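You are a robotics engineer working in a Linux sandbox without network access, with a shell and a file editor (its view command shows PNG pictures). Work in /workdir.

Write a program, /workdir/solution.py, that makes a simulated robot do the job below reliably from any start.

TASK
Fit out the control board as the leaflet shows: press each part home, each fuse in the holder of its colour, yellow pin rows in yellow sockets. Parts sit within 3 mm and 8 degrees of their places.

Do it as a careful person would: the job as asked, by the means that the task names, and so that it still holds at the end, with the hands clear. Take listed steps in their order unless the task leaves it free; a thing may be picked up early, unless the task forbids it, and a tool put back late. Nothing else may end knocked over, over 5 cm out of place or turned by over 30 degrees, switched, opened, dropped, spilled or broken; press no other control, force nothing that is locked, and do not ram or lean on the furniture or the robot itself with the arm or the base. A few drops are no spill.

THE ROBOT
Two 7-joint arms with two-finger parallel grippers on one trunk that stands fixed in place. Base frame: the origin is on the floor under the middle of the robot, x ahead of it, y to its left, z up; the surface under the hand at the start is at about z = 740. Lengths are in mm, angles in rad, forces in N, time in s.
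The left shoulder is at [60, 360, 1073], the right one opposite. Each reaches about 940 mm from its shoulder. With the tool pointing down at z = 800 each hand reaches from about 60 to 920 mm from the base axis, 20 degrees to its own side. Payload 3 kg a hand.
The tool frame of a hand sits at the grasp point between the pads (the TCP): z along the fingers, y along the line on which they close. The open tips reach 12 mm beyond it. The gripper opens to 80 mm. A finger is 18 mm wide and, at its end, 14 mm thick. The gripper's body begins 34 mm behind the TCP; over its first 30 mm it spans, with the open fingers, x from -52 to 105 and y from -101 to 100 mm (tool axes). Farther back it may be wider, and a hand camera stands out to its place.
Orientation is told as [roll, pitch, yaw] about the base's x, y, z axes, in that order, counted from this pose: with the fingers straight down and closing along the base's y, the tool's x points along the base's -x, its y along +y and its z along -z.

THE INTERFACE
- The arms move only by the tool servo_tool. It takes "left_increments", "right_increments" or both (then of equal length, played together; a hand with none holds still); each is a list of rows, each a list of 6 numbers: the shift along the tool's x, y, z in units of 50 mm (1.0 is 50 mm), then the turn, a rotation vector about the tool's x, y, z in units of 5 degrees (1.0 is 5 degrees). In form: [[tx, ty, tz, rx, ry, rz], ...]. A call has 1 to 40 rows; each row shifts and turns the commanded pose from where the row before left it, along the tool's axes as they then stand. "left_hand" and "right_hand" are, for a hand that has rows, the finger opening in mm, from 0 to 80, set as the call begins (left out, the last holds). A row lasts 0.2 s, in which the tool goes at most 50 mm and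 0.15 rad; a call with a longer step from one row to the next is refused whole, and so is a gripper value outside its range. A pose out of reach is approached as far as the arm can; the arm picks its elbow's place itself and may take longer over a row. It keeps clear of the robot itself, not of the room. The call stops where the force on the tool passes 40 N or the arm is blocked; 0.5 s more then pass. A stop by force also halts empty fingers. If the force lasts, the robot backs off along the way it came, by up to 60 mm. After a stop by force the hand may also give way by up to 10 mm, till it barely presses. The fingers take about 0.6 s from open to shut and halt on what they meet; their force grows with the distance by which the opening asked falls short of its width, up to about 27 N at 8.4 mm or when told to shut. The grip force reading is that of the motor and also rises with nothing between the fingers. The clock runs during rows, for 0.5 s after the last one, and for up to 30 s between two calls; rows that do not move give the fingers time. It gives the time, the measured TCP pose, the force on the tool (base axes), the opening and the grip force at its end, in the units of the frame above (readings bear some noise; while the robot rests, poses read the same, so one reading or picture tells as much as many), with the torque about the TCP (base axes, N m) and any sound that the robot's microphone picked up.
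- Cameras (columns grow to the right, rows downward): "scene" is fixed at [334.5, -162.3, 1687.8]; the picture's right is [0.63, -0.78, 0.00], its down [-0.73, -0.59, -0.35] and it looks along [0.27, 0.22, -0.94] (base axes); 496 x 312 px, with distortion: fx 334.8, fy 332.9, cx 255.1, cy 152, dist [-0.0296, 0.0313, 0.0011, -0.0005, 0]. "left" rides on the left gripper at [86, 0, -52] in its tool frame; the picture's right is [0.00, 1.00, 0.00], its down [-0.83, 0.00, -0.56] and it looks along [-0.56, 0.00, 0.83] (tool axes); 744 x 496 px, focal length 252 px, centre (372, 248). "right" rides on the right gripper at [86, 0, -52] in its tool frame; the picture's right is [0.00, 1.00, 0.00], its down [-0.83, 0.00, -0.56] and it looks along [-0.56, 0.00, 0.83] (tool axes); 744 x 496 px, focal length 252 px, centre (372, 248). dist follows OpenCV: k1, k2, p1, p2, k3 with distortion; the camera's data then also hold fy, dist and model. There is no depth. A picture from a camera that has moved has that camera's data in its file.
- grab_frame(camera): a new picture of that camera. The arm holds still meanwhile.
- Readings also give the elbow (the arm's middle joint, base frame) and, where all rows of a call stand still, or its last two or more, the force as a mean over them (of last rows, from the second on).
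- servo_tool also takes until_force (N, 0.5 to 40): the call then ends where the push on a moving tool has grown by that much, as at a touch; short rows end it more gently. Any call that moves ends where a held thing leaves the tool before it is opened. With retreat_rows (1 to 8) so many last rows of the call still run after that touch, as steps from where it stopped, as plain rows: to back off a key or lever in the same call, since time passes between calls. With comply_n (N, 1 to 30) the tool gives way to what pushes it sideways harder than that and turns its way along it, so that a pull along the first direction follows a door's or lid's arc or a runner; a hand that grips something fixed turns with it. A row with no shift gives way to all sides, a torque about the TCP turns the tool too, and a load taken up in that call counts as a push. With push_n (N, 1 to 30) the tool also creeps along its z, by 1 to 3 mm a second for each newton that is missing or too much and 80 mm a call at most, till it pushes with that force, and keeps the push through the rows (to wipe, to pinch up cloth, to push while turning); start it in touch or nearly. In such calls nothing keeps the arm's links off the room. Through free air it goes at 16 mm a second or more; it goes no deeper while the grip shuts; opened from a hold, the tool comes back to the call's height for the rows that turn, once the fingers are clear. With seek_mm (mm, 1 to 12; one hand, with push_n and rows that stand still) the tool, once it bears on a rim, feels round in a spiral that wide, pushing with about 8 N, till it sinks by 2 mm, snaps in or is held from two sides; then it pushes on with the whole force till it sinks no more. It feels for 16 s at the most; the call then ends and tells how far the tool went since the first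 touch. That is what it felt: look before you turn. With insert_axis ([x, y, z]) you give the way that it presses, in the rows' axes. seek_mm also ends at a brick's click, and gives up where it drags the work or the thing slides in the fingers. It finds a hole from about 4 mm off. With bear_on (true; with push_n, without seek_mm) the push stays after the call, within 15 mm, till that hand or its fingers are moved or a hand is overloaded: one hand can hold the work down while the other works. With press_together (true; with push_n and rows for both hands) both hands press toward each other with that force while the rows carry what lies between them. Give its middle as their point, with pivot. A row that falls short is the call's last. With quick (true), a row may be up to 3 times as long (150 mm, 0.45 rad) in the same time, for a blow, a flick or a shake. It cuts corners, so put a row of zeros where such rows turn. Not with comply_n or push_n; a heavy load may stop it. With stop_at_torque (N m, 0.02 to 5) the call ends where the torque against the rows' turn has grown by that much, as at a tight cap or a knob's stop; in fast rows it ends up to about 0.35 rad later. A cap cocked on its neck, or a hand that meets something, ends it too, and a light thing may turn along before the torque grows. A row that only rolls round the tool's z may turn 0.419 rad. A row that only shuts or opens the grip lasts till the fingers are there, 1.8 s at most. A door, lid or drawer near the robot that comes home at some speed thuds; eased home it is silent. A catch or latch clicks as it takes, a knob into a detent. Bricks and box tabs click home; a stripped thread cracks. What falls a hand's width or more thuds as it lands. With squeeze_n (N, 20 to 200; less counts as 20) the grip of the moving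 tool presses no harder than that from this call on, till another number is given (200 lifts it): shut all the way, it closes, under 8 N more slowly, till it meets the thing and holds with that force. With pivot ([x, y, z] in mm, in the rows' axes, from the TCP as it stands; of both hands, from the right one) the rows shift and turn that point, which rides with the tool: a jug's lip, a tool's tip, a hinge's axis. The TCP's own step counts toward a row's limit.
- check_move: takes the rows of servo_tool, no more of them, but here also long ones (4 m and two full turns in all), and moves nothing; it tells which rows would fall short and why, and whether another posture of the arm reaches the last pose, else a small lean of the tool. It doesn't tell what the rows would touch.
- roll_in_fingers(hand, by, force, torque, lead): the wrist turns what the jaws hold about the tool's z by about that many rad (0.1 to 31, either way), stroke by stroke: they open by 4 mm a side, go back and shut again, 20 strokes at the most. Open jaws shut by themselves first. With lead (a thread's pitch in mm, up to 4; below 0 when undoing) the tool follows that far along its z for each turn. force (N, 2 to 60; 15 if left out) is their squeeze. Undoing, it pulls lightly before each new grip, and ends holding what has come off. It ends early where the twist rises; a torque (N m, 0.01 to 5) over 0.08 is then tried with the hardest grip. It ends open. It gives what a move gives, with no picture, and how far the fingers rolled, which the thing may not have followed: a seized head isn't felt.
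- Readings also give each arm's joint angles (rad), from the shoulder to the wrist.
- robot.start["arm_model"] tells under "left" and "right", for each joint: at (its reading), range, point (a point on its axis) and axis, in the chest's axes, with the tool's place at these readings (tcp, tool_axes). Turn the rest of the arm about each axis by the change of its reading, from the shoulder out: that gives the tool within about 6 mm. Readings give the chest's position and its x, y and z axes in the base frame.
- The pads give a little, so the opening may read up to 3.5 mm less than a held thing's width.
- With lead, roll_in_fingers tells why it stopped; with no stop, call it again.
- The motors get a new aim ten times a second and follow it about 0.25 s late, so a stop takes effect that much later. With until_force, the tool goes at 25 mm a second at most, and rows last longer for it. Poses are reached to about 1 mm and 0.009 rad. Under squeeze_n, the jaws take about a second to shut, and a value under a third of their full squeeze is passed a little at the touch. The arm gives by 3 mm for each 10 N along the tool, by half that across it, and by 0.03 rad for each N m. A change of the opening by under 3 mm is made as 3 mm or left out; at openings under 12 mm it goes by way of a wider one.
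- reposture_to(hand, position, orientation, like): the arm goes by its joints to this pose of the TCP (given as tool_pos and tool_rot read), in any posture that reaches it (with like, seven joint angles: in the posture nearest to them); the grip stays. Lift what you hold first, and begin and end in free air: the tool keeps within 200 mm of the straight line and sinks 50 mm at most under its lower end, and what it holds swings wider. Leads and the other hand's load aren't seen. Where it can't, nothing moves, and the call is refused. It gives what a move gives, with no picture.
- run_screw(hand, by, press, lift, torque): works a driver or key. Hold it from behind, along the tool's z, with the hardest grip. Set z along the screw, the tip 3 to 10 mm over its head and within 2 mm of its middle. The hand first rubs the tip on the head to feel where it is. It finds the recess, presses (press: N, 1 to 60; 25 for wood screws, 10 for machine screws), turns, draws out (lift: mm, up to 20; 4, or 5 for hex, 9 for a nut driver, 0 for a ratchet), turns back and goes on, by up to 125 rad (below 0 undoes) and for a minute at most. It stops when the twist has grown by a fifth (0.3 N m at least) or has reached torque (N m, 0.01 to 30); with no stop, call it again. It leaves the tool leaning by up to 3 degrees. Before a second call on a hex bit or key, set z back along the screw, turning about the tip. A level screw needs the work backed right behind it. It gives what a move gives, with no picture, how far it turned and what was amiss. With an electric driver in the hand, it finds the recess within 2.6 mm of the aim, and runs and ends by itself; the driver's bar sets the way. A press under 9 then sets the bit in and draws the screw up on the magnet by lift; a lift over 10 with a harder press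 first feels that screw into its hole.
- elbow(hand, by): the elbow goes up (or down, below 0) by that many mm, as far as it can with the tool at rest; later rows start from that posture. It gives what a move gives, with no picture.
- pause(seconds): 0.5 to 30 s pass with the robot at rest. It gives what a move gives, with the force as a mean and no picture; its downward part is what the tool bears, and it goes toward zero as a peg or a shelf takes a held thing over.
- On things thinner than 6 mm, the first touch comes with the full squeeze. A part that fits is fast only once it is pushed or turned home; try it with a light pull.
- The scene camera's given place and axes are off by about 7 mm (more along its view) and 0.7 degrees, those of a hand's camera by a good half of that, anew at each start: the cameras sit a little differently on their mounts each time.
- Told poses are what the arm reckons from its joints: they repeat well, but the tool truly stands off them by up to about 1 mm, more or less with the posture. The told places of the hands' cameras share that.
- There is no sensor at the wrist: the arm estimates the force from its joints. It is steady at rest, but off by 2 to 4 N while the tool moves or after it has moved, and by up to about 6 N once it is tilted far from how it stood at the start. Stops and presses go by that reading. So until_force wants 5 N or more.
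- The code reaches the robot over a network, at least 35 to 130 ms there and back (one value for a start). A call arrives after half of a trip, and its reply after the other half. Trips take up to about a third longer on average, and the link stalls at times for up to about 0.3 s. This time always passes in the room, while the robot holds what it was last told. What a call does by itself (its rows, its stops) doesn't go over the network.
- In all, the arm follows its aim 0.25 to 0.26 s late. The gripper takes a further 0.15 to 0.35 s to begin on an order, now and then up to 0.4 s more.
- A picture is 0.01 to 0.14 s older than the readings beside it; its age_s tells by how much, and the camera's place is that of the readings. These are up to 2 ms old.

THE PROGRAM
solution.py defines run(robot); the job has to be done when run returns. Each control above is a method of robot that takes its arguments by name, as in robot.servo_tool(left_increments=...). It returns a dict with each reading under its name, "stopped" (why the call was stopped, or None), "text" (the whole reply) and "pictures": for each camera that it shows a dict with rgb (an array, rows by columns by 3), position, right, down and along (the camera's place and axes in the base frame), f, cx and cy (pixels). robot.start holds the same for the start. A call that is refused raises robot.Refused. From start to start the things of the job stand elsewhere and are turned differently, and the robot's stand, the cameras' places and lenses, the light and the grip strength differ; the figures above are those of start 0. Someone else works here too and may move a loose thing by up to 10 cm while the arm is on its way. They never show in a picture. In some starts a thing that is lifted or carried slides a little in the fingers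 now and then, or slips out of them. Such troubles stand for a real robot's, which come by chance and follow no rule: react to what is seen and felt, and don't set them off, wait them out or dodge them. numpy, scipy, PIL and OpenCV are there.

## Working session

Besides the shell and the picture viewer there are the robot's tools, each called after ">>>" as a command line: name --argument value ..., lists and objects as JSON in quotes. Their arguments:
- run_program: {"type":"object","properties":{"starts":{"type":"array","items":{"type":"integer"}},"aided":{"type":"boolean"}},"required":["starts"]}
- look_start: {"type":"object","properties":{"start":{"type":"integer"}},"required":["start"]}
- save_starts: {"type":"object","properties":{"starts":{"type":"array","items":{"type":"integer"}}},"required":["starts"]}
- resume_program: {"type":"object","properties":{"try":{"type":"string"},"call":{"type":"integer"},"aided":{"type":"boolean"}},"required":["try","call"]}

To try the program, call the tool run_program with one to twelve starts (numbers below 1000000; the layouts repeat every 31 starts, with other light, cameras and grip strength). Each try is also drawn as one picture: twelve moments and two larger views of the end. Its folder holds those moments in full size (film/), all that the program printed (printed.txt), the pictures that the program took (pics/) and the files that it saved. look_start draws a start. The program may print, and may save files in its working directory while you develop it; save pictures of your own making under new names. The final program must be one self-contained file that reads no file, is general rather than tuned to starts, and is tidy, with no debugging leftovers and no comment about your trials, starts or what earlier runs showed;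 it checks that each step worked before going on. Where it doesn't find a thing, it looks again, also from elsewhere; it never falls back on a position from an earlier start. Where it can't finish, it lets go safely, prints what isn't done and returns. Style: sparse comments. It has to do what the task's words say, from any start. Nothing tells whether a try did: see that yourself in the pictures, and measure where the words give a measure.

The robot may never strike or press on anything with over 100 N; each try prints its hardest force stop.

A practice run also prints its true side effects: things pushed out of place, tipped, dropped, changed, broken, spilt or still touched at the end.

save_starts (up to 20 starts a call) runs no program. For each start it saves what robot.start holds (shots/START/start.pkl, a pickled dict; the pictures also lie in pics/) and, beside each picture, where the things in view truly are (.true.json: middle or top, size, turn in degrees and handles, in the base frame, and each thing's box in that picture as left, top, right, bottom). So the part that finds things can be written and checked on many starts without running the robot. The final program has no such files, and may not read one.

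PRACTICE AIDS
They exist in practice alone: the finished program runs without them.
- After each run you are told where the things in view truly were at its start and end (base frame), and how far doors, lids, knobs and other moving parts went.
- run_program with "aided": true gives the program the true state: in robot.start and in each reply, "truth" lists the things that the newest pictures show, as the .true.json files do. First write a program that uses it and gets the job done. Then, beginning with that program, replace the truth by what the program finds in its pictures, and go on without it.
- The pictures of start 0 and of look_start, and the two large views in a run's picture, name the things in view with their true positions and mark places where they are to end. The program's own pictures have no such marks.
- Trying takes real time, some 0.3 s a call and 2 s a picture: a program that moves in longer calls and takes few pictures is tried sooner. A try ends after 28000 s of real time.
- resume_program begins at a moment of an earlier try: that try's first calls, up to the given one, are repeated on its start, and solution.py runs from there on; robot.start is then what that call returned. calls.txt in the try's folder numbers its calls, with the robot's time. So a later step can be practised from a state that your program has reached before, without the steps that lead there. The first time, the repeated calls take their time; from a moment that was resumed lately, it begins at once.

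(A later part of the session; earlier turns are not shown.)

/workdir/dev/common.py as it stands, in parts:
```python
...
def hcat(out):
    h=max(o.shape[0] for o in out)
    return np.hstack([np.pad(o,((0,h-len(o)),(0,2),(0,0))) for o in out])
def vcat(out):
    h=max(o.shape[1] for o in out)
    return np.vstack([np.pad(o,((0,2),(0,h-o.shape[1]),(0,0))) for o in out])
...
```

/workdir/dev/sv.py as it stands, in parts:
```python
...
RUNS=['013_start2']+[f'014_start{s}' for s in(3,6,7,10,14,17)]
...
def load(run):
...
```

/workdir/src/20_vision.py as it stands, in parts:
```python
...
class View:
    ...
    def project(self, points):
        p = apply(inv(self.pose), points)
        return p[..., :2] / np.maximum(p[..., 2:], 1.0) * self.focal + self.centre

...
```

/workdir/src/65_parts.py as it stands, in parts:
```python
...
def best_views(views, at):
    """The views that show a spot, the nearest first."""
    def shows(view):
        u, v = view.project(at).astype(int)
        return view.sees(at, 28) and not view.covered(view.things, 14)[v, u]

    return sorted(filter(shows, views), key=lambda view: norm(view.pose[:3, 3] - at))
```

```bash
cd /workdir && cat src/40_arms.py src/45_hands.py src/50_cell.py src/55_calibrate.py src/60_bench.py
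```

```text
# ---------------------------------------------------------------- arms

class Chain:
    """The joints of one arm; every method works on many postures at once."""

    def __init__(self, model, chest):
        self.rest = np.array(model["at"])
        self.low, self.high = np.array(model["range"]).T
        self.points = apply(chest, model["point"])
        self.axes = np.array(model["axis"]) @ chest[:3, :3].T
        self.axes /= norm(self.axes, axis=1)[:, None]
        self.tool = chest @ frame(Rotation.from_matrix(np.transpose(model["tool_axes"])).as_matrix(), model["tcp"])
        self.cross = np.cross(np.eye(3), self.axes[:, None])

    def forward(self, q):
        """Tool poses, and a point on each joint's axis with that axis."""
        angle = (np.atleast_2d(q) - self.rest)[..., None, None]
        moves = np.zeros(angle.shape[:2] + (4, 4))
        moves[..., :3, :3] = np.eye(3) + np.sin(angle) * self.cross + (1 - np.cos(angle)) * (self.cross @ self.cross)
        moves[..., :3, 3] = self.points - (moves[..., :3, :3] @ self.points[..., None])[..., 0]
        moves[..., 3, 3] = 1
        for k in range(1, 7):
            moves[:, k] = moves[:, k - 1] @ moves[:, k]
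        rot = moves[..., :3, :3]
        points = (rot @ self.points[..., None])[..., 0] + moves[..., :3, 3]
        return moves[:, 6] @ self.tool, points, (rot @ self.axes[..., None])[..., 0]

    def solve(self, targets, seeds, rounds=30):
        """Postures near the seeds that reach the targets, and whether each does."""
        q, middle, half = np.array(seeds, float), (self.high + self.low) / 2, (self.high - self.low) / 2
        for k in range(rounds + 1):
            tool, points, axes = self.forward(q)
            spin = Rotation.from_matrix(targets[..., :3, :3] @ tool[:, :3, :3].transpose(0, 2, 1)).as_rotvec()
            miss = np.c_[spin, (targets[..., :3, 3] - tool[:, :3, 3]) / 250]
            if k == rounds:
                return q, norm(miss, axis=1) < 0.003
            slopes = np.concatenate([axes, np.cross(axes, tool[:, None, :3, 3] - points) / 250], 2)
            ease = (0.1 * (seeds - q) - 0.25 * ((q - middle) / half) ** 7) * (k < rounds - 6)
            miss -= np.einsum("nji,nj->ni", slopes, ease)
            square = slopes.transpose(0, 2, 1) @ slopes + 0.002 * np.eye(6)
            step = ease + (slopes @ np.linalg.solve(square, miss[..., None]))[..., 0]
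            step /= np.maximum(abs(step).max(1, keepdims=True) / 0.5, 1)
            q = np.clip(q + step, self.low + 0.08, self.high - 0.08)

    def links(self, q):
        """Balls that cover the arm from the shoulder to the wrist."""
        _, points, axes = self.forward(q)
        shoulder, elbow, wrist = points[:, 0], points[:, 3], points[:, 5]
        balls = [(shoulder + (elbow - shoulder) * s, 85) for s in (0, 0.5, 1)]
        balls += [(elbow + (wrist - elbow) * s, 78) for s in (0.25, 0.5, 0.75)]
        balls += [(wrist + axes[:, 5] * s, 62) for s in (-55, 0, 55)]
        poses = np.tile(np.eye(4), (len(points), len(balls), 1, 1))
        poses[..., :3, 3] = np.stack([middle for middle, _ in balls], 1)
        return Boxes(poses, [(0, 0, 0, radius) for _, radius in balls])

    def strain(self, q):
        """How awkward postures are: near a joint's end, stretched out, or with the elbow low or turned in."""
        room = np.minimum(q - self.low, self.high - q)
        _, points, _ = self.forward(q)
        inward = (points[:, 0, 1] - points[:, 3, 1]) * np.sign(points[:, 0, 1])
        low = points[:, 0, 2] + 100 - points[:, 3, 2]
        return ((np.maximum(1 - room / 0.45, 0) ** 2).sum(1) * 4 + np.maximum(0.95 - q[:, 3], 0) * 8
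                + np.maximum(inward - 120, 0) / 50 + np.maximum(low, 0) / 70)


def camera_pose(picture):
    axes = np.transpose([picture["right"], picture["down"], picture["along"]])
    return frame(Rotation.from_matrix(axes).as_matrix(), picture["position"])


class Hand:
    """One arm with its gripper and its camera."""

    def __init__(self, robot, name, readings):
        self.robot, self.name, self.readings = robot, name, readings
        chest = frame(np.transpose(readings["chest axes"]), readings["chest position"])
        self.chain = Chain(readings["arm_model"][name], chest)
        self.side = side = 1 if name == "left" else -1
        arms = (-0.4, 0.8, 1, 1.8, 0, 1), (-0.4, 0.8, 1, 1.8, -1.5, 1.4), (0.3, 0.3, 0, 2.1, 0, 1), (
            0.6, 0.8, -1, 1.8, -1.5, 1.4)
        self.seeds = np.array([(*np.multiply(arm, (side, 1) * 3), roll) for arm in arms for roll in (-2.7, -0.8, 1.1)])
        self.base, self.tip = np.eye(4), np.eye(4)
        self.aim, self.held = self.pose, None
        self.told_mount = inv(self.pose) @ camera_pose(robot.start["pictures"][name])
        self.mount, self.blur, self.gain = self.told_mount, 0.8, np.ones(3)

    @property
    def pose(self):
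        turned = Rotation.from_euler("xyz", self.readings[self.name + "_tool_rot"]).as_matrix()
        return self.base @ frame(turned, self.readings[self.name + "_tool_pos"]) @ DOWN @ self.tip

    @property
    def joints(self):
        return np.array(self.readings[self.name + "_joint angles"])

    @property
    def width(self):
        return self.readings[self.name + "_gripper_width"]

    @property
    def force(self):
        return np.array(self.readings[self.name + "_contact_force"])

    def call(self, control, **arguments):
        try:
            reply = getattr(self.robot, control)(**arguments)
        except self.robot.Refused as refusal:
            raise NoWay(f"the {self.name} arm refused: {refusal}")
        self.readings.update(reply)
        return reply["stopped"]

    def play(self, rows, opening=None, **options):
        if opening is not None:
            options[self.name + "_hand"] = float(opening)
        return self.call("servo_tool", **{self.name + "_increments": np.array(rows, float).tolist()}, **options)

    def slide(self, target, stride=35, **options):
        """Moves the tool straight to a pose; tells why it stopped short, if it did."""
        lag = log(inv(self.pose) @ self.aim)
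        start = self.pose @ exp(np.r_[np.clip(lag[:3], -0.006, 0.006), np.clip(lag[3:], -0.6, 0.6)])
        way = log(inv(start) @ target)
        n = int(min(max(norm(way[3:]) / stride, norm(way[:3]) / 0.12) + 1, 40))
        rows = [np.r_[way[3:] @ exp(way * k / n)[:3, :3] / 50, np.degrees(way[:3]) / 5] / n for k in range(n)]
        stopped = self.play(rows, **options)
        self.aim = self.pose if stopped else target
        return stopped

    def swing(self, target, posture):
        """Moves the tool to a pose by the joints."""
        told = inv(self.base) @ target @ inv(self.tip)
        roll, pitch, yaw = Rotation.from_matrix((told @ DOWN @ turn(y=1e-3))[:3, :3]).as_euler("xyz")
        stopped = self.call("reposture_to", hand=self.name, position=told[:3, 3].tolist(),
                            orientation=[roll, pitch, yaw], like=posture.tolist())
        self.aim = self.pose if stopped else target
        return stopped

    def grip(self, opening, **options):
        return self.play([np.zeros(6)], opening, **options)

    def body(self, tool, opening=None):
        boxes = PALM + finger_boxes(self.width if opening is None else opening)
        return (boxes + self.held.kind.boxes.at(self.held.pose) if self.held else boxes).at(tool)

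    def look(self, picture=None):
        picture = picture or self.robot.grab_frame(camera=self.name)["pictures"][self.name]
        tool = self.base @ camera_pose(picture) @ inv(self.told_mount) @ self.tip
        image = (picture["rgb"] * self.gain).astype(np.float32)
        view = View(image, tool @ self.mount, picture["f"], (picture["cx"], picture["cy"]), self.blur)
        view.tool, view.width = tool, self.width
        view.things = [(shape, tool @ lead) for shape, lead in fingers(self.width)]
        return view

    def facing(self, point, distance, yaw, lean):
        """The tool pose from which the camera looks at a point; lean 0 is straight down."""
        camera = turn(z=yaw) @ turn(y=-lean) @ frame(np.array([[0, 1, 0], [1, 0, 0], [0, 0, -1]]))
        return shift(*point) @ camera @ shift(z=-distance) @ inv(self.mount)


# ---------------------------------------------------------------- getting about

TABLE = 740.0
SWING_ROOM = 14.0


class Cell:
    """The two hands and all that they have to keep clear of."""

    def __init__(self, robot):
        readings = dict(robot.start)
        self.hands = left, right = [Hand(robot, name, readings) for name in HANDS]
        left.other, right.other = right, left
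        self.fixed = Boxes.spanning((200, 1400, -900, 900, 600, TABLE + 170), (790, 1400, -900, 900, 600, TABLE + 290))
        self.loose = []

    def scenery(self, without=None):
        return Boxes.joined([self.fixed] + [p.kind.boxes.at(p.pose) for p in self.loose if p is not without])

    def surroundings(self, hand, without=None):
        other = hand.other
        return self.scenery(without) + other.body(other.pose) + other.chain.links(other.joints)[0]

    @staticmethod
    def room(hand, q, obstacles):
        return (hand.body(hand.chain.forward(q)[0]) + hand.chain.links(q)).gap(obstacles)

    @staticmethod
    def postures(hand, targets, obstacles, near=None):
        """The best posture for each target, and its cost; that is infinite where there is none."""
        near = hand.joints if near is None else near
        seeds = np.r_[[near], hand.seeds]
        q, found = hand.chain.solve(np.repeat(targets, len(seeds), 0), np.tile(seeds, (len(targets), 1)))
        cost = np.where(found, hand.chain.strain(q) + 0.25 * abs(q - near).max(1) + 0.1 * norm(q - near, axis=1), np.inf)
        if found.any():
            room = hand.chain.links(q[found]).gap(obstacles)
            cost[found] += np.where(room > 8, (30 - room) / 10, np.inf)
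        best = cost.reshape(len(targets), -1).argmin(1) + np.arange(len(targets)) * len(seeds)
        return q[best], cost[best]

    def passable(self, hand, a, b, obstacles):
        share = np.linspace(0, 1, int(abs(b - a) @ (45, 45, 35, 35, 16, 16, 8)) + 3)[:, None]
        q = a + (b - a) * share
        path, room = hand.chain.forward(q)[0][:, :3, 3], self.room(hand, q, obstacles)
        stray = norm(path - path[0] - (path[-1] - path[0]) * share, axis=1).max()
        sag = min(path[0, 2], path[-1, 2]) - path[:, 2].min()
        tight = np.minimum(room[0] + 0.1 * norm(path - path[0], axis=1), room[-1] + 0.1 * norm(path - path[-1], axis=1))
        return stray < (90 if hand.held else 160) and sag < 40 and (room > np.minimum(tight - 1.5, SWING_ROOM)).all()

    def waypoints(self, hand, goal, obstacles):
        line = hand.joints + (goal - hand.joints) * np.array([0, 0.33, 0.67, 1])[:, None]
        tools = hand.chain.forward(line)[0]
        ends = tools[[0, -1], :3, 3]
        targets = [tools @ shift(z=-70)] + [shift(x, y * hand.side, z) @ tools for x, y, z in (
            (0, 0, 50), (-30, 0, 120), (-110, 0, 70), (0, 120, 40), (-100, 160, 140))]
        targets += [[placed(tool, ends[0] + (ends[1] - ends[0]) * k / 3 + (-20, 0, 60)) for k, tool in enumerate(tools)],
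                    [placed(tool, (470, 230 * hand.side, TABLE + 240)) for tool in tools]]
        q, found = hand.chain.solve(np.concatenate(targets), np.tile(line, (len(targets), 1)))
        q = np.r_[q[found], line[1:3]]
        return q[self.room(hand, q, obstacles) > SWING_ROOM]

    def travel(self, hand, target, posture=None):
        """Takes a hand through free air to a pose."""
        obstacles = self.surroundings(hand)
        if posture is None:
            (posture,), (cost,) = self.postures(hand, target[None], obstacles)
            if cost == np.inf:
                raise NoWay(f"the {hand.name} hand cannot reach {target[:3, 3].round()}")
        nodes = np.r_[[posture, hand.joints], self.waypoints(hand, posture, obstacles)]
        times, sound, here = 0.8 + 1.3 * abs(nodes[:, None] - nodes).max(2), set(), 1
        while here:
            before = shortest_path(times, indices=0, return_predecessors=True)[1]
            if before[here] < 0:
                raise NoWay(f"the {hand.name} hand finds no way to {target[:3, 3].round()}")
            a, b = here, before[here]
            while a and ((a, b) in sound or self.passable(hand, nodes[a], nodes[b], obstacles)):
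                sound.add((a, b))
                a, b = b, before[b]
            if not a:
                a, b = here, before[here]
                try:
                    stopped = hand.swing(hand.chain.forward(nodes[b])[0][0] if b else target, nodes[b])
                except NoWay:
                    stopped = None
                else:
                    here = b
                if stopped:
                    raise Trouble(f"the {hand.name} hand was stopped: {stopped}")
            times[a, b] = times[b, a] = 0

    def choose(self, hand, targets, costs=0.0, room=SWING_ROOM):
        """Goes to the best of some poses that is free; tells which, or None."""
        targets, obstacles = np.array(targets), self.surroundings(hand)
        costs = np.where(hand.body(targets).gap(obstacles) > room, costs, np.inf)
        free = np.argsort(costs, kind="stable")[:min(np.isfinite(costs).sum(), 60)]
        if len(free):
            q, effort = self.postures(hand, targets[free], obstacles)
            total = effort + costs[free]
            for k in np.argsort(total)[:min(np.isfinite(total).sum(), 3)]:
                try:
                    self.travel(hand, targets[free[k]], q[k])
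                    return free[k]
                except NoWay:
                    pass

    def park(self, hand):
        spot = np.array([420, 340 * hand.side, TABLE + 230])
        if norm(hand.pose[:3, 3] - spot) > 30:
            poses = [shift(*spot) @ turn(z=yaw) @ DOWN for yaw in range(-120, 121, 30)]
            if self.choose(hand, poses, abs(np.arange(-4, 5)) * 0.1) is None:
                raise Trouble(f"the {hand.name} hand cannot get out of the way")


# ---------------------------------------------------------------- the board and the cameras

def board_patches(view, board, marks, step=1):
    patches = []
    for shape, lead in marks:
        pose = board @ lead
        if view.sees(apply(pose, shape.centre)):
            near = [(s, board @ p) for s, p in marks if p is not lead and norm(p[:3, 3] - lead[:3, 3]) < 42]
            patches.append(Patch(view, shape, apply(pose, shape.verts), 6 * step, step, 4 if step == 1 else 2,
                                 near + view.things, strict=0.05 if step == 1 else 0.5, lead=lead))
    return [patch for patch in patches if not patch.empty]


def finger_patches(view, tool, width, step=1, things=()):
    corners = list(product((0, 19), (-11, 12), (-9, 9)))
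    pair = fingers(width)
    return [Patch(view, shape, apply(tool @ lead, corners), 5 * step, step, 4 if step == 1 else 2,
                  [(shape, tool @ pair[1 - k][1]), *things][width > 20:], strict=0.05 if step == 1 else 0.5, lead=lead)
            for k, (shape, lead) in enumerate(pair)]


def whitener(information, degrees, mm):
    """Weights for the error of a pose measured in pictures, which is never below the given floor."""
    spread = 9 * inv(information + stiffness(30, 100)) + inv(stiffness(degrees, mm))
    return np.linalg.cholesky(inv(spread)).T


def chroma(image):
    red, green, blue = np.moveaxis(image / (image.sum(-1, keepdims=True) + 40), -1, 0)
    return np.dstack([red - green, (red + green) / 2 - blue]).astype(np.float32)


def find_board(views, around, reach, cell):
    """Matches a coloured plan of the board, at any turn, with views laid flat; gives a pose and its score."""
    plan = np.full((126, 176, 3), 40, np.float32)
    plan[8:118, 8:168] = (35, 115, 60)
    for _, prisms, at in SEATS:
        for outline, low, high, paint in prisms:
            if high > low:
                cv2.fillConvexPoly(plan, np.round(np.add(outline, at[:2]) + (87.5, 62.5)).astype(np.int32), PAINT[paint])
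    plan = blurred(chroma(cv2.resize(plan, (176 // cell, 126 // cell), interpolation=cv2.INTER_AREA)), 1)
    steps, best = np.arange(-reach - 90, reach + 90, cell), (-1, None)
    maps = [chroma(blurred(view.image, 1)) for view in views]
    for yaw in range(0, 360, 4):
        plane = shift(*around[:2], TABLE - TABLE_TOP + 3) @ turn(z=yaw)
        score = 0
        for view, colours in zip(views, maps):
            flat = np.nan_to_num(view.sample(lattice(plane, steps, steps), colours))
            flat[::2, ::2] += 0.02
            score = score + cv2.dilate(cv2.matchTemplate(flat, plan, cv2.TM_CCOEFF_NORMED), np.ones((len(views),) * 2))
        _, top, _, (u, v) = cv2.minMaxLoc(score / len(views))
        if top > best[0]:
            best = top, plane @ shift(steps[u] + 88 - cell / 2, steps[v] + 63 - cell / 2, -3)
    return best[::-1]


def fit_board(view, board, marks=MARKS, steps=(3, 2, 1), doubt=(2, 6)):
    """The board's pose as one view shows it, what is known of it, and how well the marks show (0 to 1)."""
    prior = board, stiffness(*doubt)
    for step in steps:
        patches = board_patches(view, board, marks, step)
        if len(patches) < 4:
            return board, np.zeros((6, 6)), 0.0
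        board, _, information = fit(patches, board, prior)
    return board, information, float(np.median([patch.gain(board) for patch in patches]))


def sight_fingers(hand, views, starts):
    """Where the fingers stand in the tool's frame, by views that show them at some openings."""
    def patches(tool, step):
        return [patch for view in views for patch in finger_patches(view, tool, view.width, step)]

    for view in views:
        view.pose, view.blur = hand.mount, hand.blur
    prior = np.eye(4), stiffness(0.001, 6)
    tried = [fit(patches(start, 3), start, prior, rounds=5)[0] for start in starts]
    tool = max(tried, key=lambda tool: sum(patch.gain(tool) for patch in patches(tool, 2)))
    for step in (2, 1):
        tool = fit(patches(tool, step), tool, prior)[0]
    return placed(np.eye(4), tool[:3, 3])


def hand_eye(hand, sightings, board):
    """The camera's mount and the level board that agree with sightings: tool pose, board in the camera, weights."""
    def misfit(x):
        mount, pose = exp(x[:6]) @ hand.mount, board @ exp(x[6:])
        errors = [weights @ log(inv(tool @ mount @ seen) @ pose) for tool, seen, weights in sightings]
        return np.r_[np.ravel(errors), x[:3] / 0.008, x[3:6] / 1.5, pose[2, :2] / 0.0007]

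    x = least_squares(misfit, np.zeros(12), loss="soft_l1").x
    return exp(x[:6]) @ hand.mount, board @ exp(x[6:])


def misfit_at(view, board, blur):
    view.blur = blur
    return sum(patch.compare(board, False)[0] for patch in board_patches(view, board, MARKS))


# ---------------------------------------------------------------- getting to know the bench

FIXTURES = Boxes.joined(
    [Boxes.spanning((-900, 900, -420, 700, -200, TABLE_TOP), (-270, 270, -110, 110, TABLE_TOP, KIT_TOP),
                    (-88, 88, -63, 63, KIT_TOP, 0.5),
                    *((x * 78, x * 97, y * 49, y * 73, KIT_TOP, 1.5) for x in (-1, 1) for y in (-1, 1)))]
    + [Boxes.around(shape).at(lead) for shape, lead in NESTS + MARKS[:len(SEATS)]])


def leaflet_boxes(foot, half=215):
    """The room of a leaflet that leans back from a foot line along x."""
    return Boxes.spanning((-half, half, 0, 120, -20, 330)).at(foot @ turn(x=-LEAFLET_LEAN))


LEAFLET_LEAN = 35


def white_balance(view, board):
    """The gains that make the table in front of the kit board grey."""
    table = view.sample(lattice(board @ shift(z=TABLE_TOP), np.arange(-330, 330, 5), np.arange(-260, -140, 5))) + 1
    tint = np.nanmedian((table / table.mean(2, keepdims=True)).reshape(-1, 3), 0)
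    return 1 / np.clip(np.nan_to_num(tint, nan=1), 0.8, 1.25)


class Bench(Cell):
    """Finds the board, sets the cameras right and learns what stands around."""

    def __init__(self, robot):
        super().__init__(robot)
        self.robot, self.board, self.seated = robot, None, {}
        self.leaflet, self.clutter = None, []

    def set_board(self, board, doubt=0.0):
        self.board = board
        leaflet = self.leaflet or leaflet_boxes(board @ shift(0, 130, TABLE_TOP), 330)
        seated = [part.kind.boxes.at(self.seat(k)) for k, part in self.seated.items()]
        self.fixed = Boxes.joined([FIXTURES.at(board).grown(doubt), leaflet] + self.clutter + seated)

    def seat(self, k):
        return self.board @ MARKS[k][1]

    def things(self, without=None):
        known = [(shape, self.board @ lead) for shape, lead in NESTS + MARKS + [(TRAY, np.eye(4))]]
        known += [(part.kind.shape, self.seat(k)) for k, part in self.seated.items()]
        return known + [(part.kind.shape, part.pose) for part in self.loose if part is not without]

    def glance(self, hand, point, distance, yaw, lean):
        """Looks at a point from about there; None if the hand cannot get near such a pose."""
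        changes = np.array(list(product((0, 15, 35, 70), (0, -25, 25, -55, 55), (0, -10, 12, 26, 40))))
        poses = [hand.facing(point, distance + d, yaw + y, lean + tip) for d, y, tip in changes]
        if self.choose(hand, poses, abs(changes) @ (0.04, 0.04, 0.06)) is not None:
            return hand.look()

    def locate_board(self, views):
        for attempt, hand in enumerate(self.hands * 3):
            board, score = find_board(views, (640, 0), 280, 3)
            if score > 0.35:
                return self.set_board(board, 15)
            self.park(hand.other)
            view = self.glance(hand, (620, hand.side * 60 * attempt, TABLE), 380, 0, 25)
            views = [view] if view else views
        raise Trouble("the board is not to be seen")

    def calibrate(self, hand):
        """Sets a hand's camera by its fingers and by the board; gives the board's pose as this arm finds it."""
        hand.grip(46)
        views = [self.glance(hand, apply(self.board, (-150 * hand.side, -250, TABLE_TOP)), 210, 0, 5) or hand.look()]
        hand.grip(14)
        views.append(hand.look())
        hand.gain = white_balance(views[0], self.board)
        starts = [shift(a / 2, b, a * 0.87) for a, b in product((-5, 0, 5), (-4, 0, 4))]
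        hand.mount = inv(sight_fingers(hand, views, starts)) @ hand.mount
        hand.grip(0)
        sightings, board, side = [], self.board, hand.side
        for distance, yaw, lean in ((190, 0, 10), (150, -55 * side, 28), (140, 0, 34), (145, 0, 5), (150, 60, 26),
                                    (150, 110, 22), (170, 30, 18), (170, -30, 18), (210, 0, 25)):
            view = self.glance(hand, board[:3, 3], distance, yaw, lean) if len(sightings) < 6 else None
            if view is None:
                continue
            seen, information, gain = fit_board(view, board) if sightings else (board, None, 0)
            if gain < 0.08:
                seen, information, gain = fit_board(view, find_board([view], board[:3, 3], 50, 2)[0])
            if gain > 0.08:
                if len(sightings) == 1:
                    hand.blur = min((0.35, 0.5, 0.7, 0.9, 1.2, 1.5), key=lambda blur: misfit_at(view, seen, blur))
                sightings.append((view.tool, inv(view.pose) @ seen, whitener(information, 0.1, 0.3)))
                board = seen if len(sightings) == 1 else board
                self.set_board(board, 3)
        if len(sightings) < 3:
            raise Trouble(f"the {hand.name} camera does not make out the board")
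        hand.mount, board = hand_eye(hand, sightings, board)
        hand.tip = sight_fingers(hand, views, [np.eye(4), shift(y=-1.5), shift(y=1.5)])
        hand.mount = inv(hand.tip) @ hand.mount
        return board

    def prepare(self):
        self.locate_board([hand.look(self.robot.start["pictures"][hand.name]) for hand in self.hands])
        boards = []
        for hand in self.hands:
            self.park(hand.other)
            boards.append(self.calibrate(hand))
        self.set_board(level(between(*boards, 0.5)))
        for hand, board in zip(self.hands, boards):
            hand.base = shift(*(self.board - board)[:3, 3])
            hand.aim = hand.pose

    def sweep(self, hand):
        """Views of the half of the bench on this hand's side."""
        self.park(hand.other)
        hand.grip(0)
        spots = (40, -90, -20, 8), (160, -90, 20, 8), (280, -80, -10, 8), (280, 100, 25, 22), (170, 110, -25, 22), (
            50, 120, 20, 22)
        views = [self.glance(hand, apply(self.board, (-x * hand.side, y, KIT_TOP)), 185, -yaw * hand.side, lean)
                 for x, y, yaw, lean in spots]
        return [view for view in views if view]
```

```bash
cd /workdir && cat dev/common.py dev/rec.py dev/sv.py dev/t_rec.py dev/x3.py build.sh lst.py; python3 lst.py 17
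```

```text
import pickle,time,sys,glob,os,re
from multiprocessing import Pool
for _f in sorted(glob.glob('/workdir/src/*.py')):exec(compile(open(_f).read(),_f,'exec'))
np.set_printoptions(precision=2,suppress=True,linewidth=170)
def dg(v):return np.r_[np.degrees(v[:3]),v[3:6]]
def show(ps,pose,sc=3):
    out=[]
    for p in ps:
        if p.empty:continue
        p.compare(pose)
        if p.area<3:continue
        im=p.image;m=p.miss.reshape(im.shape)
        out.append(cv2.resize(np.clip(np.vstack([im,im-m,128+2*m]),0,255).astype('u1')[...,::-1],None,fx=sc,fy=sc,interpolation=cv2.INTER_CUBIC))
    return hcat(out)
def hcat(out):
    h=max(o.shape[0] for o in out)
    return np.hstack([np.pad(o,((0,h-len(o)),(0,2),(0,0))) for o in out])
def vcat(out):
    h=max(o.shape[1] for o in out)
    return np.vstack([np.pad(o,((0,2),(0,h-o.shape[1]),(0,0))) for o in out])
NAME={'stepper driver':'driver','radio module':'radio','display module':'display','red blade fuse':'red fuse','blue blade fuse':'blue fuse','heater relay':'relay','terminal plug':'plug'}
MODELS='/workdir/src/15_models.py'
def literals(text,a,b):
    i,j=text.index(a),text.index(b)
    return [m for m in re.finditer(r'(?<![\w.])\d+\.\d+',text) if i<=m.start()<j and m.group() not in('2.54','6.35','8.89','16.51')]
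def tune(a,b,cost,refit,rounds=5,h=.3,skip=()):
    """tunes the float literals of the models file between the texts a and b"""
    global _one
    text=open(MODELS).read();ms=[m for k,m in enumerate(literals(text,a,b)) if k not in skip];x=np.array([float(m.group()) for m in ms]);x0=x.copy()
    def made(x):
        t=text
        for m,v in list(zip(ms,x))[::-1]:t=t[:m.start()]+(repr(round(float(v),2)) if v>=0 else '(%r)'%round(float(v),2))+t[m.end():]
        return t
    def _one(k):
        c=[]
        for e in(-h,h):
            y=x.copy();y[k]+=e;exec(made(y),globals());c.append(cost())
        cur=c[0]+c[1]-2*c0
        return np.clip((c[0]-c[1])/2/cur*h,-.6,.6) if cur>0 else .4*np.sign(c[0]-c[1])*(abs(c[0]-c[1])>1e-3*c0)
    for it in range(rounds):
        exec(made(x),globals());refit();c0=cost();print(round(c0),end=' ',flush=True)
        with Pool(2) as pool:x=x+.7*np.array(pool.map(_one,range(len(x))))
    exec(made(x),globals());refit();open(MODELS,'w').write(made(x));print(round(cost()),[(a,round(float(b),2)) for a,b in zip(x0.tolist(),x) if abs(a-b)>.08])


import pickle, time
np.set_printoptions(precision=2, suppress=True, linewidth=170)


class Recorder:
    def __init__(s, robot):
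        s.r = robot; s.start = robot.start; s.Refused = robot.Refused; s.log = [('start', {}, robot.start)]; s.tag = ''; s.truth = robot.start.get('truth')

    def __getattr__(s, name):
        def f(**k):
            try: r = getattr(s.r, name)(**k)
            except s.Refused as e:
                s.log.append((name, k, str(e))); raise
            r['tag'] = s.tag; s.log.append((name, k, r)); s.truth = r.get('truth') or s.truth
            return r
        return f

    def save(s):
        pickle.dump(s.log, open('rec.pkl', 'wb'))
exec(open('/workdir/dev/common.py').read())
RUNS=['013_start2']+[f'014_start{s}' for s in(3,6,7,10,14,17)]
def unpack(p):
    v=View((p['im']*p['gain']).astype('f4'),p['pose'],p['f'],(372,248),p['blur']);v.tool,v.width=p['tool'],p['width'];v.things=[(s,v.tool@l) for s,l in fingers(v.width)];v.t=p.get('t');v.hand=p['hand'];return v
def load(run):
    d=pickle.load(open(f'/workdir/runs/{run}/log.pkl','rb'));s=run.split('start')[1]
    class R:start=pickle.load(open(f'/workdir/shots/{s}/start.pkl','rb'))
    b=globals().get('Job',globals().get('Finder',Bench))(R);b.set_board(d['board']);b.truth=[t for t in d['truth'] if t['name'] in NAME];b.all=d['truth']
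    for h in HANDS:
        ps=[p for p in d['sweep'] if p['hand']==h];g=white_balance(unpack(dict(ps[1],gain=1)),b.board)
        for p in d['sweep']+d['close']:
            if p['hand']==h:p['gain']=g
    return b,[unpack(p) for p in d['sweep']],[unpack(p) for p in d['close']]
def mosaic(vs,pts):
    t=w=0
    for v in vs:
        im=v.image.copy();im[v.covered(v.things,4)]=np.nan;f=v.sample(pts,im);k=(200/norm(pts-v.pose[:3,3],axis=2,keepdims=True))**12*np.isfinite(f);t=t+np.nan_to_num(f)*k;w=w+k
    return np.clip(t/(w+1e-12),0,255).astype('u1')[...,::-1]
exec(open('/workdir/dev/sv.py').read())
K={n:Kind(n) for n in PARTS};print({n:len(k.rests) for n,k in K.items()})
def err(P,t):
    M=P.pose;tilt=np.degrees(np.arccos(M[2,2]));yaw=np.degrees(np.arctan2(M[1,0],M[0,0]));m=180 if 'fuse' in P.kind.name else 360
    return norm(P.middle-t['centre']),abs(tilt-t['tilt']),abs((yaw-t['yaw']+m/2)%m-m/2)*(abs(M[2,0])<.9)
def one(r):
    b,vs,cl=load(r);out=[];seen=[]
    for t in b.truth:
        c=np.array(t['centre'])
        if any(norm(c-s)<5 for s in seen):continue
        seen.append(c);k=K[NAME[t['name']]];V=best_views(cl+vs,c)[:4];t0=time.time();fl=b.board[2,3]+floor_under(apply(inv(b.board),c))
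        res=recognise(resting_guesses([k],c+(2,-2,0),fl),V,b.things(),c);e=err(res[0],t);tag=''
        if e[0]>2.5 or max(e[1:])>8:
            tag='tumbled %.2f'%res[0].gain;res=recognise(tumbled_guesses([k],c+(2,-2,0)),V,b.things(),c);e=err(res[0],t)
        if tag or res[0].gain-res[1].gain<.03:print(r[4:],k.name,c,t['tilt'],[round(p.gain,2) for p in res],np.array(e),tag,round(time.time()-t0,1),flush=True)
        out.append((k.name,res[0].pose,res[0].gain,e,t))
    return out
if __name__=='__main__':
    with Pool(2) as p:res=p.map(one,RUNS,1)
    pickle.dump(res,open('dev/poses.pkl','wb'))
    for n in K:print(n,np.percentile([o[2] for r in res for o in r if o[0]==n],[0,25,50,100]),np.median([o[3] for r in res for o in r if o[0]==n],0))
def pack(v,h,**k):return dict(im=np.clip(v.image/h.gain+.5,0,255).astype('u1'),gain=h.gain,pose=v.pose,tool=v.tool,width=v.width,blur=v.blur,f=v.focal,hand=h.name,**k)
def run(robot):
    R=Recorder(robot);b=Bench(R);out=dict(sweep=[],close=[]);tr={}
    def note():
        for t in R.truth:tr[(t['name'],tuple(np.round(np.array(t['centre'])/4)))]=t
    note()
    try:
        b.prepare();print('t',b.hands[0].readings['t'],b.board[:3,3],*[(h.base[:3,3],h.tip[:3,3],h.blur,h.gain) for h in b.hands])
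        b.clutter=[Boxes.spanning((380,640,-130,130,-26,90)).at(b.board)];b.set_board(b.board)
        for h in b.hands[::-1]:
            for v in b.sweep(h):out['sweep'].append(pack(v,h))
        for n,k,r in R.log:
            if isinstance(r,dict):R.truth=r.get('truth') or [];note()
        out.update(board=b.board,truth=list(tr.values()))
        for h in b.hands:
            b.park(h.other);h.grip(80)
            for t in sorted(tr.values(),key=lambda t:t['centre'][1]):
                p=np.array(t['centre'])
                if t.get('size',[99])[0]<40 and (p[1]-b.board[1,3]+.1)*h.side>0:
                    for yaw,lean in((-45,26),(45,26)):
                        v=b.glance(h,p,105,yaw,lean)
                        if v:out['close'].append(pack(v,h,t=t))
    finally:pickle.dump(out,open('log.pkl','wb'))
    print([(n,round(r['t'])) for n,k,r in R.log if isinstance(r,dict) and r.get('stopped')],[r for n,k,r in R.log if isinstance(r,str)],len(out['sweep']),len(out['close']))
#!/bin/sh
# build.sh [dev files...]: solution.py = src/*.py + the given files
cat src/*.py "$@" > solution.py
import json,sys
for s in sys.argv[1:]:
    seen={}
    for c in ['scene','left','right']:
        for t in json.load(open(f'shots/{s}/pics/000_{c}.true.json'))['things']:
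            seen[(t['name'],tuple(t['centre']))]=t
    print('--',s)
    for k in sorted(seen):
        t=seen[k]; print('  ',t['name'],t['centre'],t.get('size'),t.get('yaw'),t.get('tilt'),t.get('foot_top_z'),{a:b for a,b in t.items() if a not in('name','centre','size','yaw','tilt','foot_top_z','box','corners','own_corners')} or '')
-- 17
   blue blade fuse [791.0, -266.0, 756.0] [19.0, 5.0, 19.0] 65.0 87 [753.0, 759.0] 
   control board [705.0, -40.0, 765.0] [176.0, 126.0, 23.0] -90.0 0 [754.0, 777.0] 
   control kit board [705.0, -40.0, 753.0] [540.0, 220.0, 26.0] -90.0 0 [740.0, 766.0] 
   display module [805.0, -89.0, 761.0] [37.0, 26.0, 14.0] 88.0 0 [754.0, 768.0] 
   heater relay [617.0, -264.0, 762.0] [23.0, 15.0, 33.0] -72.0 90 [754.0, 769.0] 
   radio module [859.0, -200.0, 747.0] [21.0, 26.0, 14.0] -153.0 180 [740.0, 754.0] 
   red blade fuse [790.0, -26.0, 756.0] [19.0, 5.0, 19.0] -93.0 87 [753.0, 759.0] 
   stepper driver [722.0, -175.0, 761.0] [15.0, 20.0, 22.0] -168.0 105 [751.0, 771.0] 
   stepper driver [728.0, 242.0, 751.0] [15.0, 20.0, 22.0] 93.0 0 [740.0, 762.0] 
   stepper driver [809.0, 160.0, 761.0] [15.0, 20.0, 22.0] -163.0 105 [751.0, 771.0] 
   stepper driver [849.0, 189.0, 747.0] [15.0, 20.0, 22.0] 43.0 105 [737.0, 757.0] 
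   teal t-shirt [692.0, -533.0, 784.0] None None None None {'top_z': 884.0, 'lies_open': 0.12, 'neck': [725.0, -423.0, 745.0]}
   terminal plug [556.0, -357.0, 748.0] [15.0, 12.0, 22.0] -15.0 90 [740.0, 755.0] 
   terminal plug [640.0, 105.0, 760.0] [15.0, 12.0, 22.0] -10.0 90 [754.0, 766.0] 
   terminal plug [727.0, -349.0, 746.0] [15.0, 12.0, 22.0] 108.0 90 [740.0, 752.0] 
```

View /workdir/start0/pics/000_scene.png

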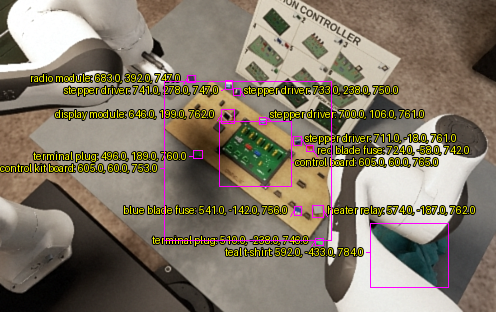

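```bash
cd /workdir && export OMP_NUM_THREADS=1 && cat > dev/t_show.py <<'EOF'
exec(open('/workdir/dev/sv.py').read())
res=pickle.load(open('dev/poses.pkl','rb'))
want=sys.argv[1].split(',');rows=[]
for r,items in zip(RUNS,res):
    b,vs,cl=load(r)
    for n,pose,g,e,t in items:
        if n not in want:continue
        c=np.array(t['centre']);out=[]
        for v in best_views(cl+vs,c)[:2]:
            u=v.project(c).astype(int);im=np.pad(v.image,((60,60),(60,60),(0,0)))[u[1]+60-45:u[1]+60+45,u[0]+60-45:u[0]+60+45]
            out.append(cv2.resize(np.clip(im,0,255).astype('u1')[...,::-1],None,fx=2.5,fy=2.5,interpolation=cv2.INTER_CUBIC))
        im=hcat(out);cv2.putText(im,f"{r[9:]} {t['tilt']} {g:.2f}",(3,14),0,.5,(0,255,255),1);rows.append(im)
rows=rows[:int(sys.argv[2]) if len(sys.argv)>2 else 15]
cv2.imwrite('v/a.png',vcat([hcat(rows[i:i+3]) for i in range(0,len(rows),3)]))
EOF
python3 dev/t_show.py "relay,red fuse,blue fuse" 15
```

```text
(no output)
```

View /workdir/v/a.png

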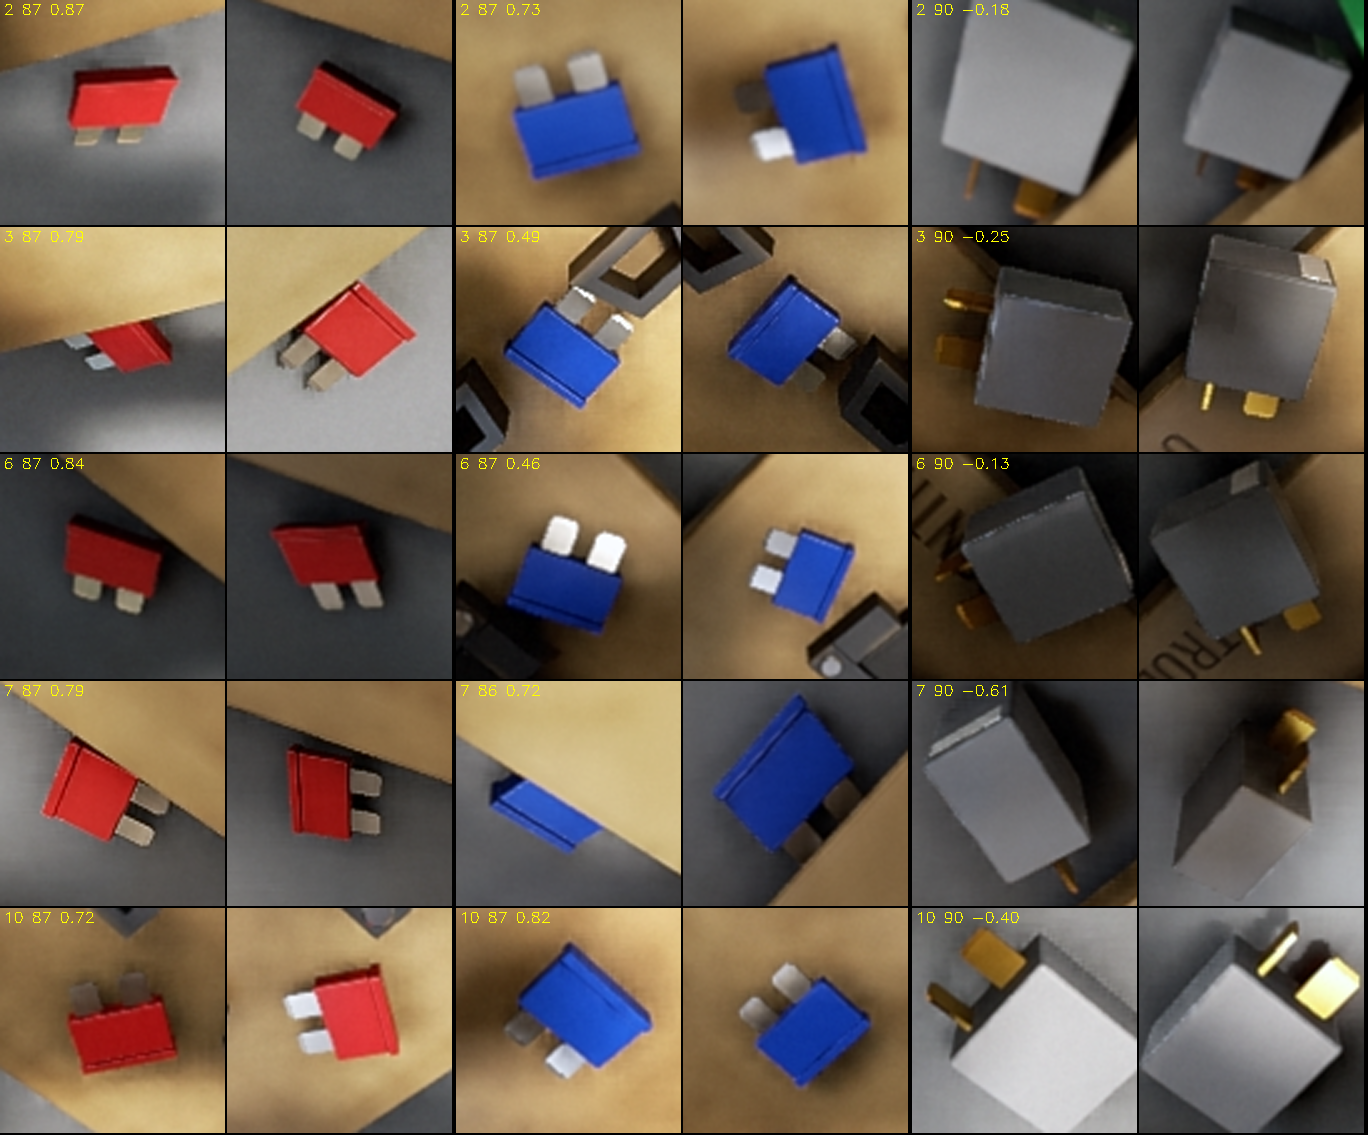

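```bash
cd /workdir && export OMP_NUM_THREADS=1 && python3 dev/t_show.py "display,radio" 15 && cp v/a.png v/b.png && python3 dev/t_show.py "driver,plug" 15
```

```text
(no output)
```

View /workdir/v/a.png

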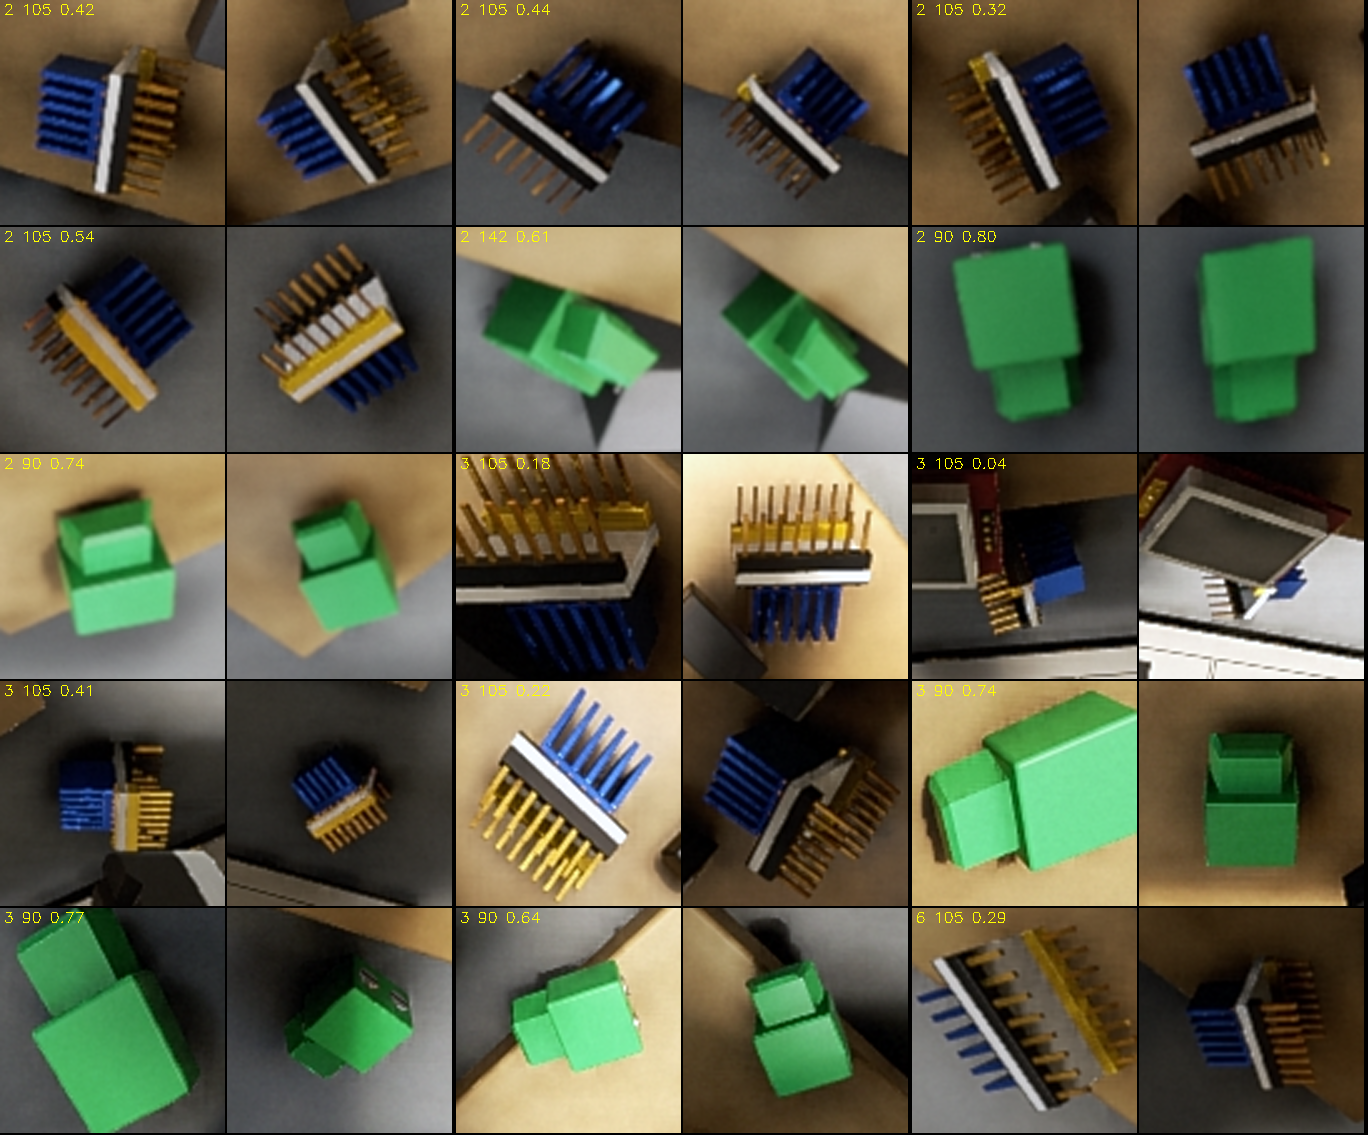

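View /workdir/v/b.png

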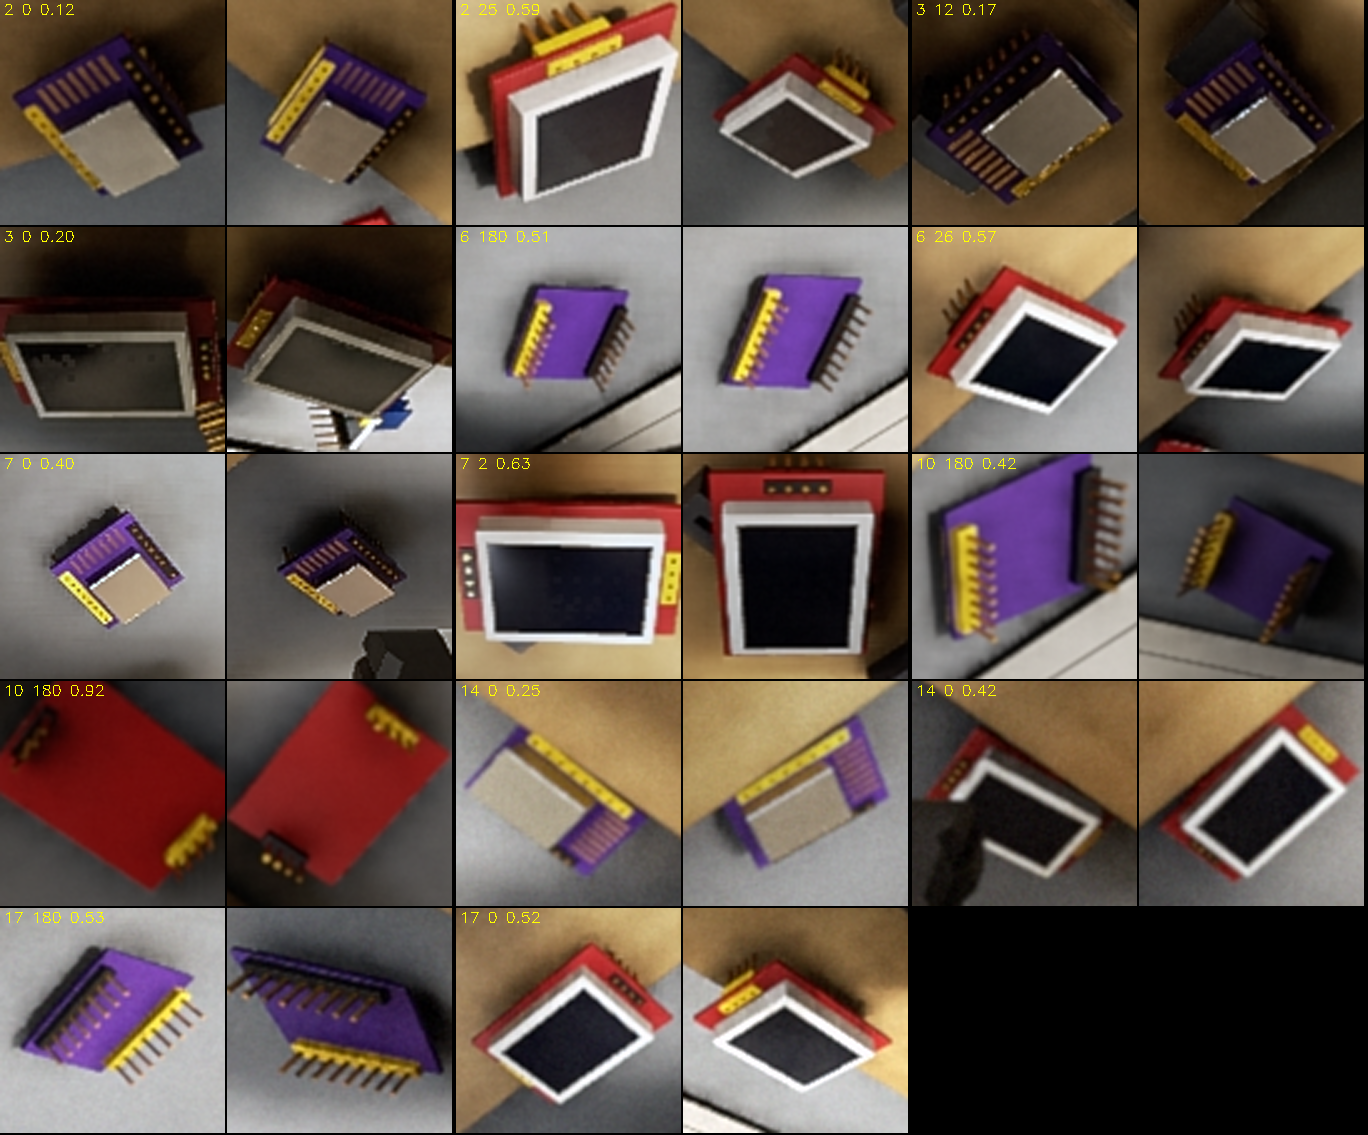

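```bash
cd /workdir && export OMP_NUM_THREADS=1 && cat > dev/t_show2.py <<'EOF'
exec(open('/workdir/dev/sv.py').read())
res=pickle.load(open('dev/poses.pkl','rb'));rows=[]
for r,items in zip(RUNS,res):
    b,vs,cl=load(r)
    for n,pose,g,e,t in items:
        if not((n=='plug' and t['tilt']>120) or (n=='relay' and r[9:] in('14','17','3')) or (n=='driver' and t['tilt']<50)):continue
        c=np.array(t['centre']);out=[]
        for v in best_views(cl+vs,c)[:2]:
            u=v.project(c).astype(int);im=np.pad(v.image,((60,60),(60,60),(0,0)))[u[1]+60-42:u[1]+60+42,u[0]+60-42:u[0]+60+42]
            im=255*(im/np.percentile(im,99.5))**.8
            out.append(cv2.resize(np.clip(im,0,255).astype('u1')[...,::-1],None,fx=2.7,fy=2.7,interpolation=cv2.INTER_CUBIC))
        im=hcat(out);cv2.putText(im,f"{r[9:]} {t['tilt']} {g:.2f}",(3,14),0,.5,(0,255,255),1);rows.append(im)
rows=rows[:9]
cv2.imwrite('v/a.png',vcat([hcat(rows[i:i+3]) for i in range(0,len(rows),3)]))
EOF
python3 dev/t_show2.py
```

```text
(no output)
```

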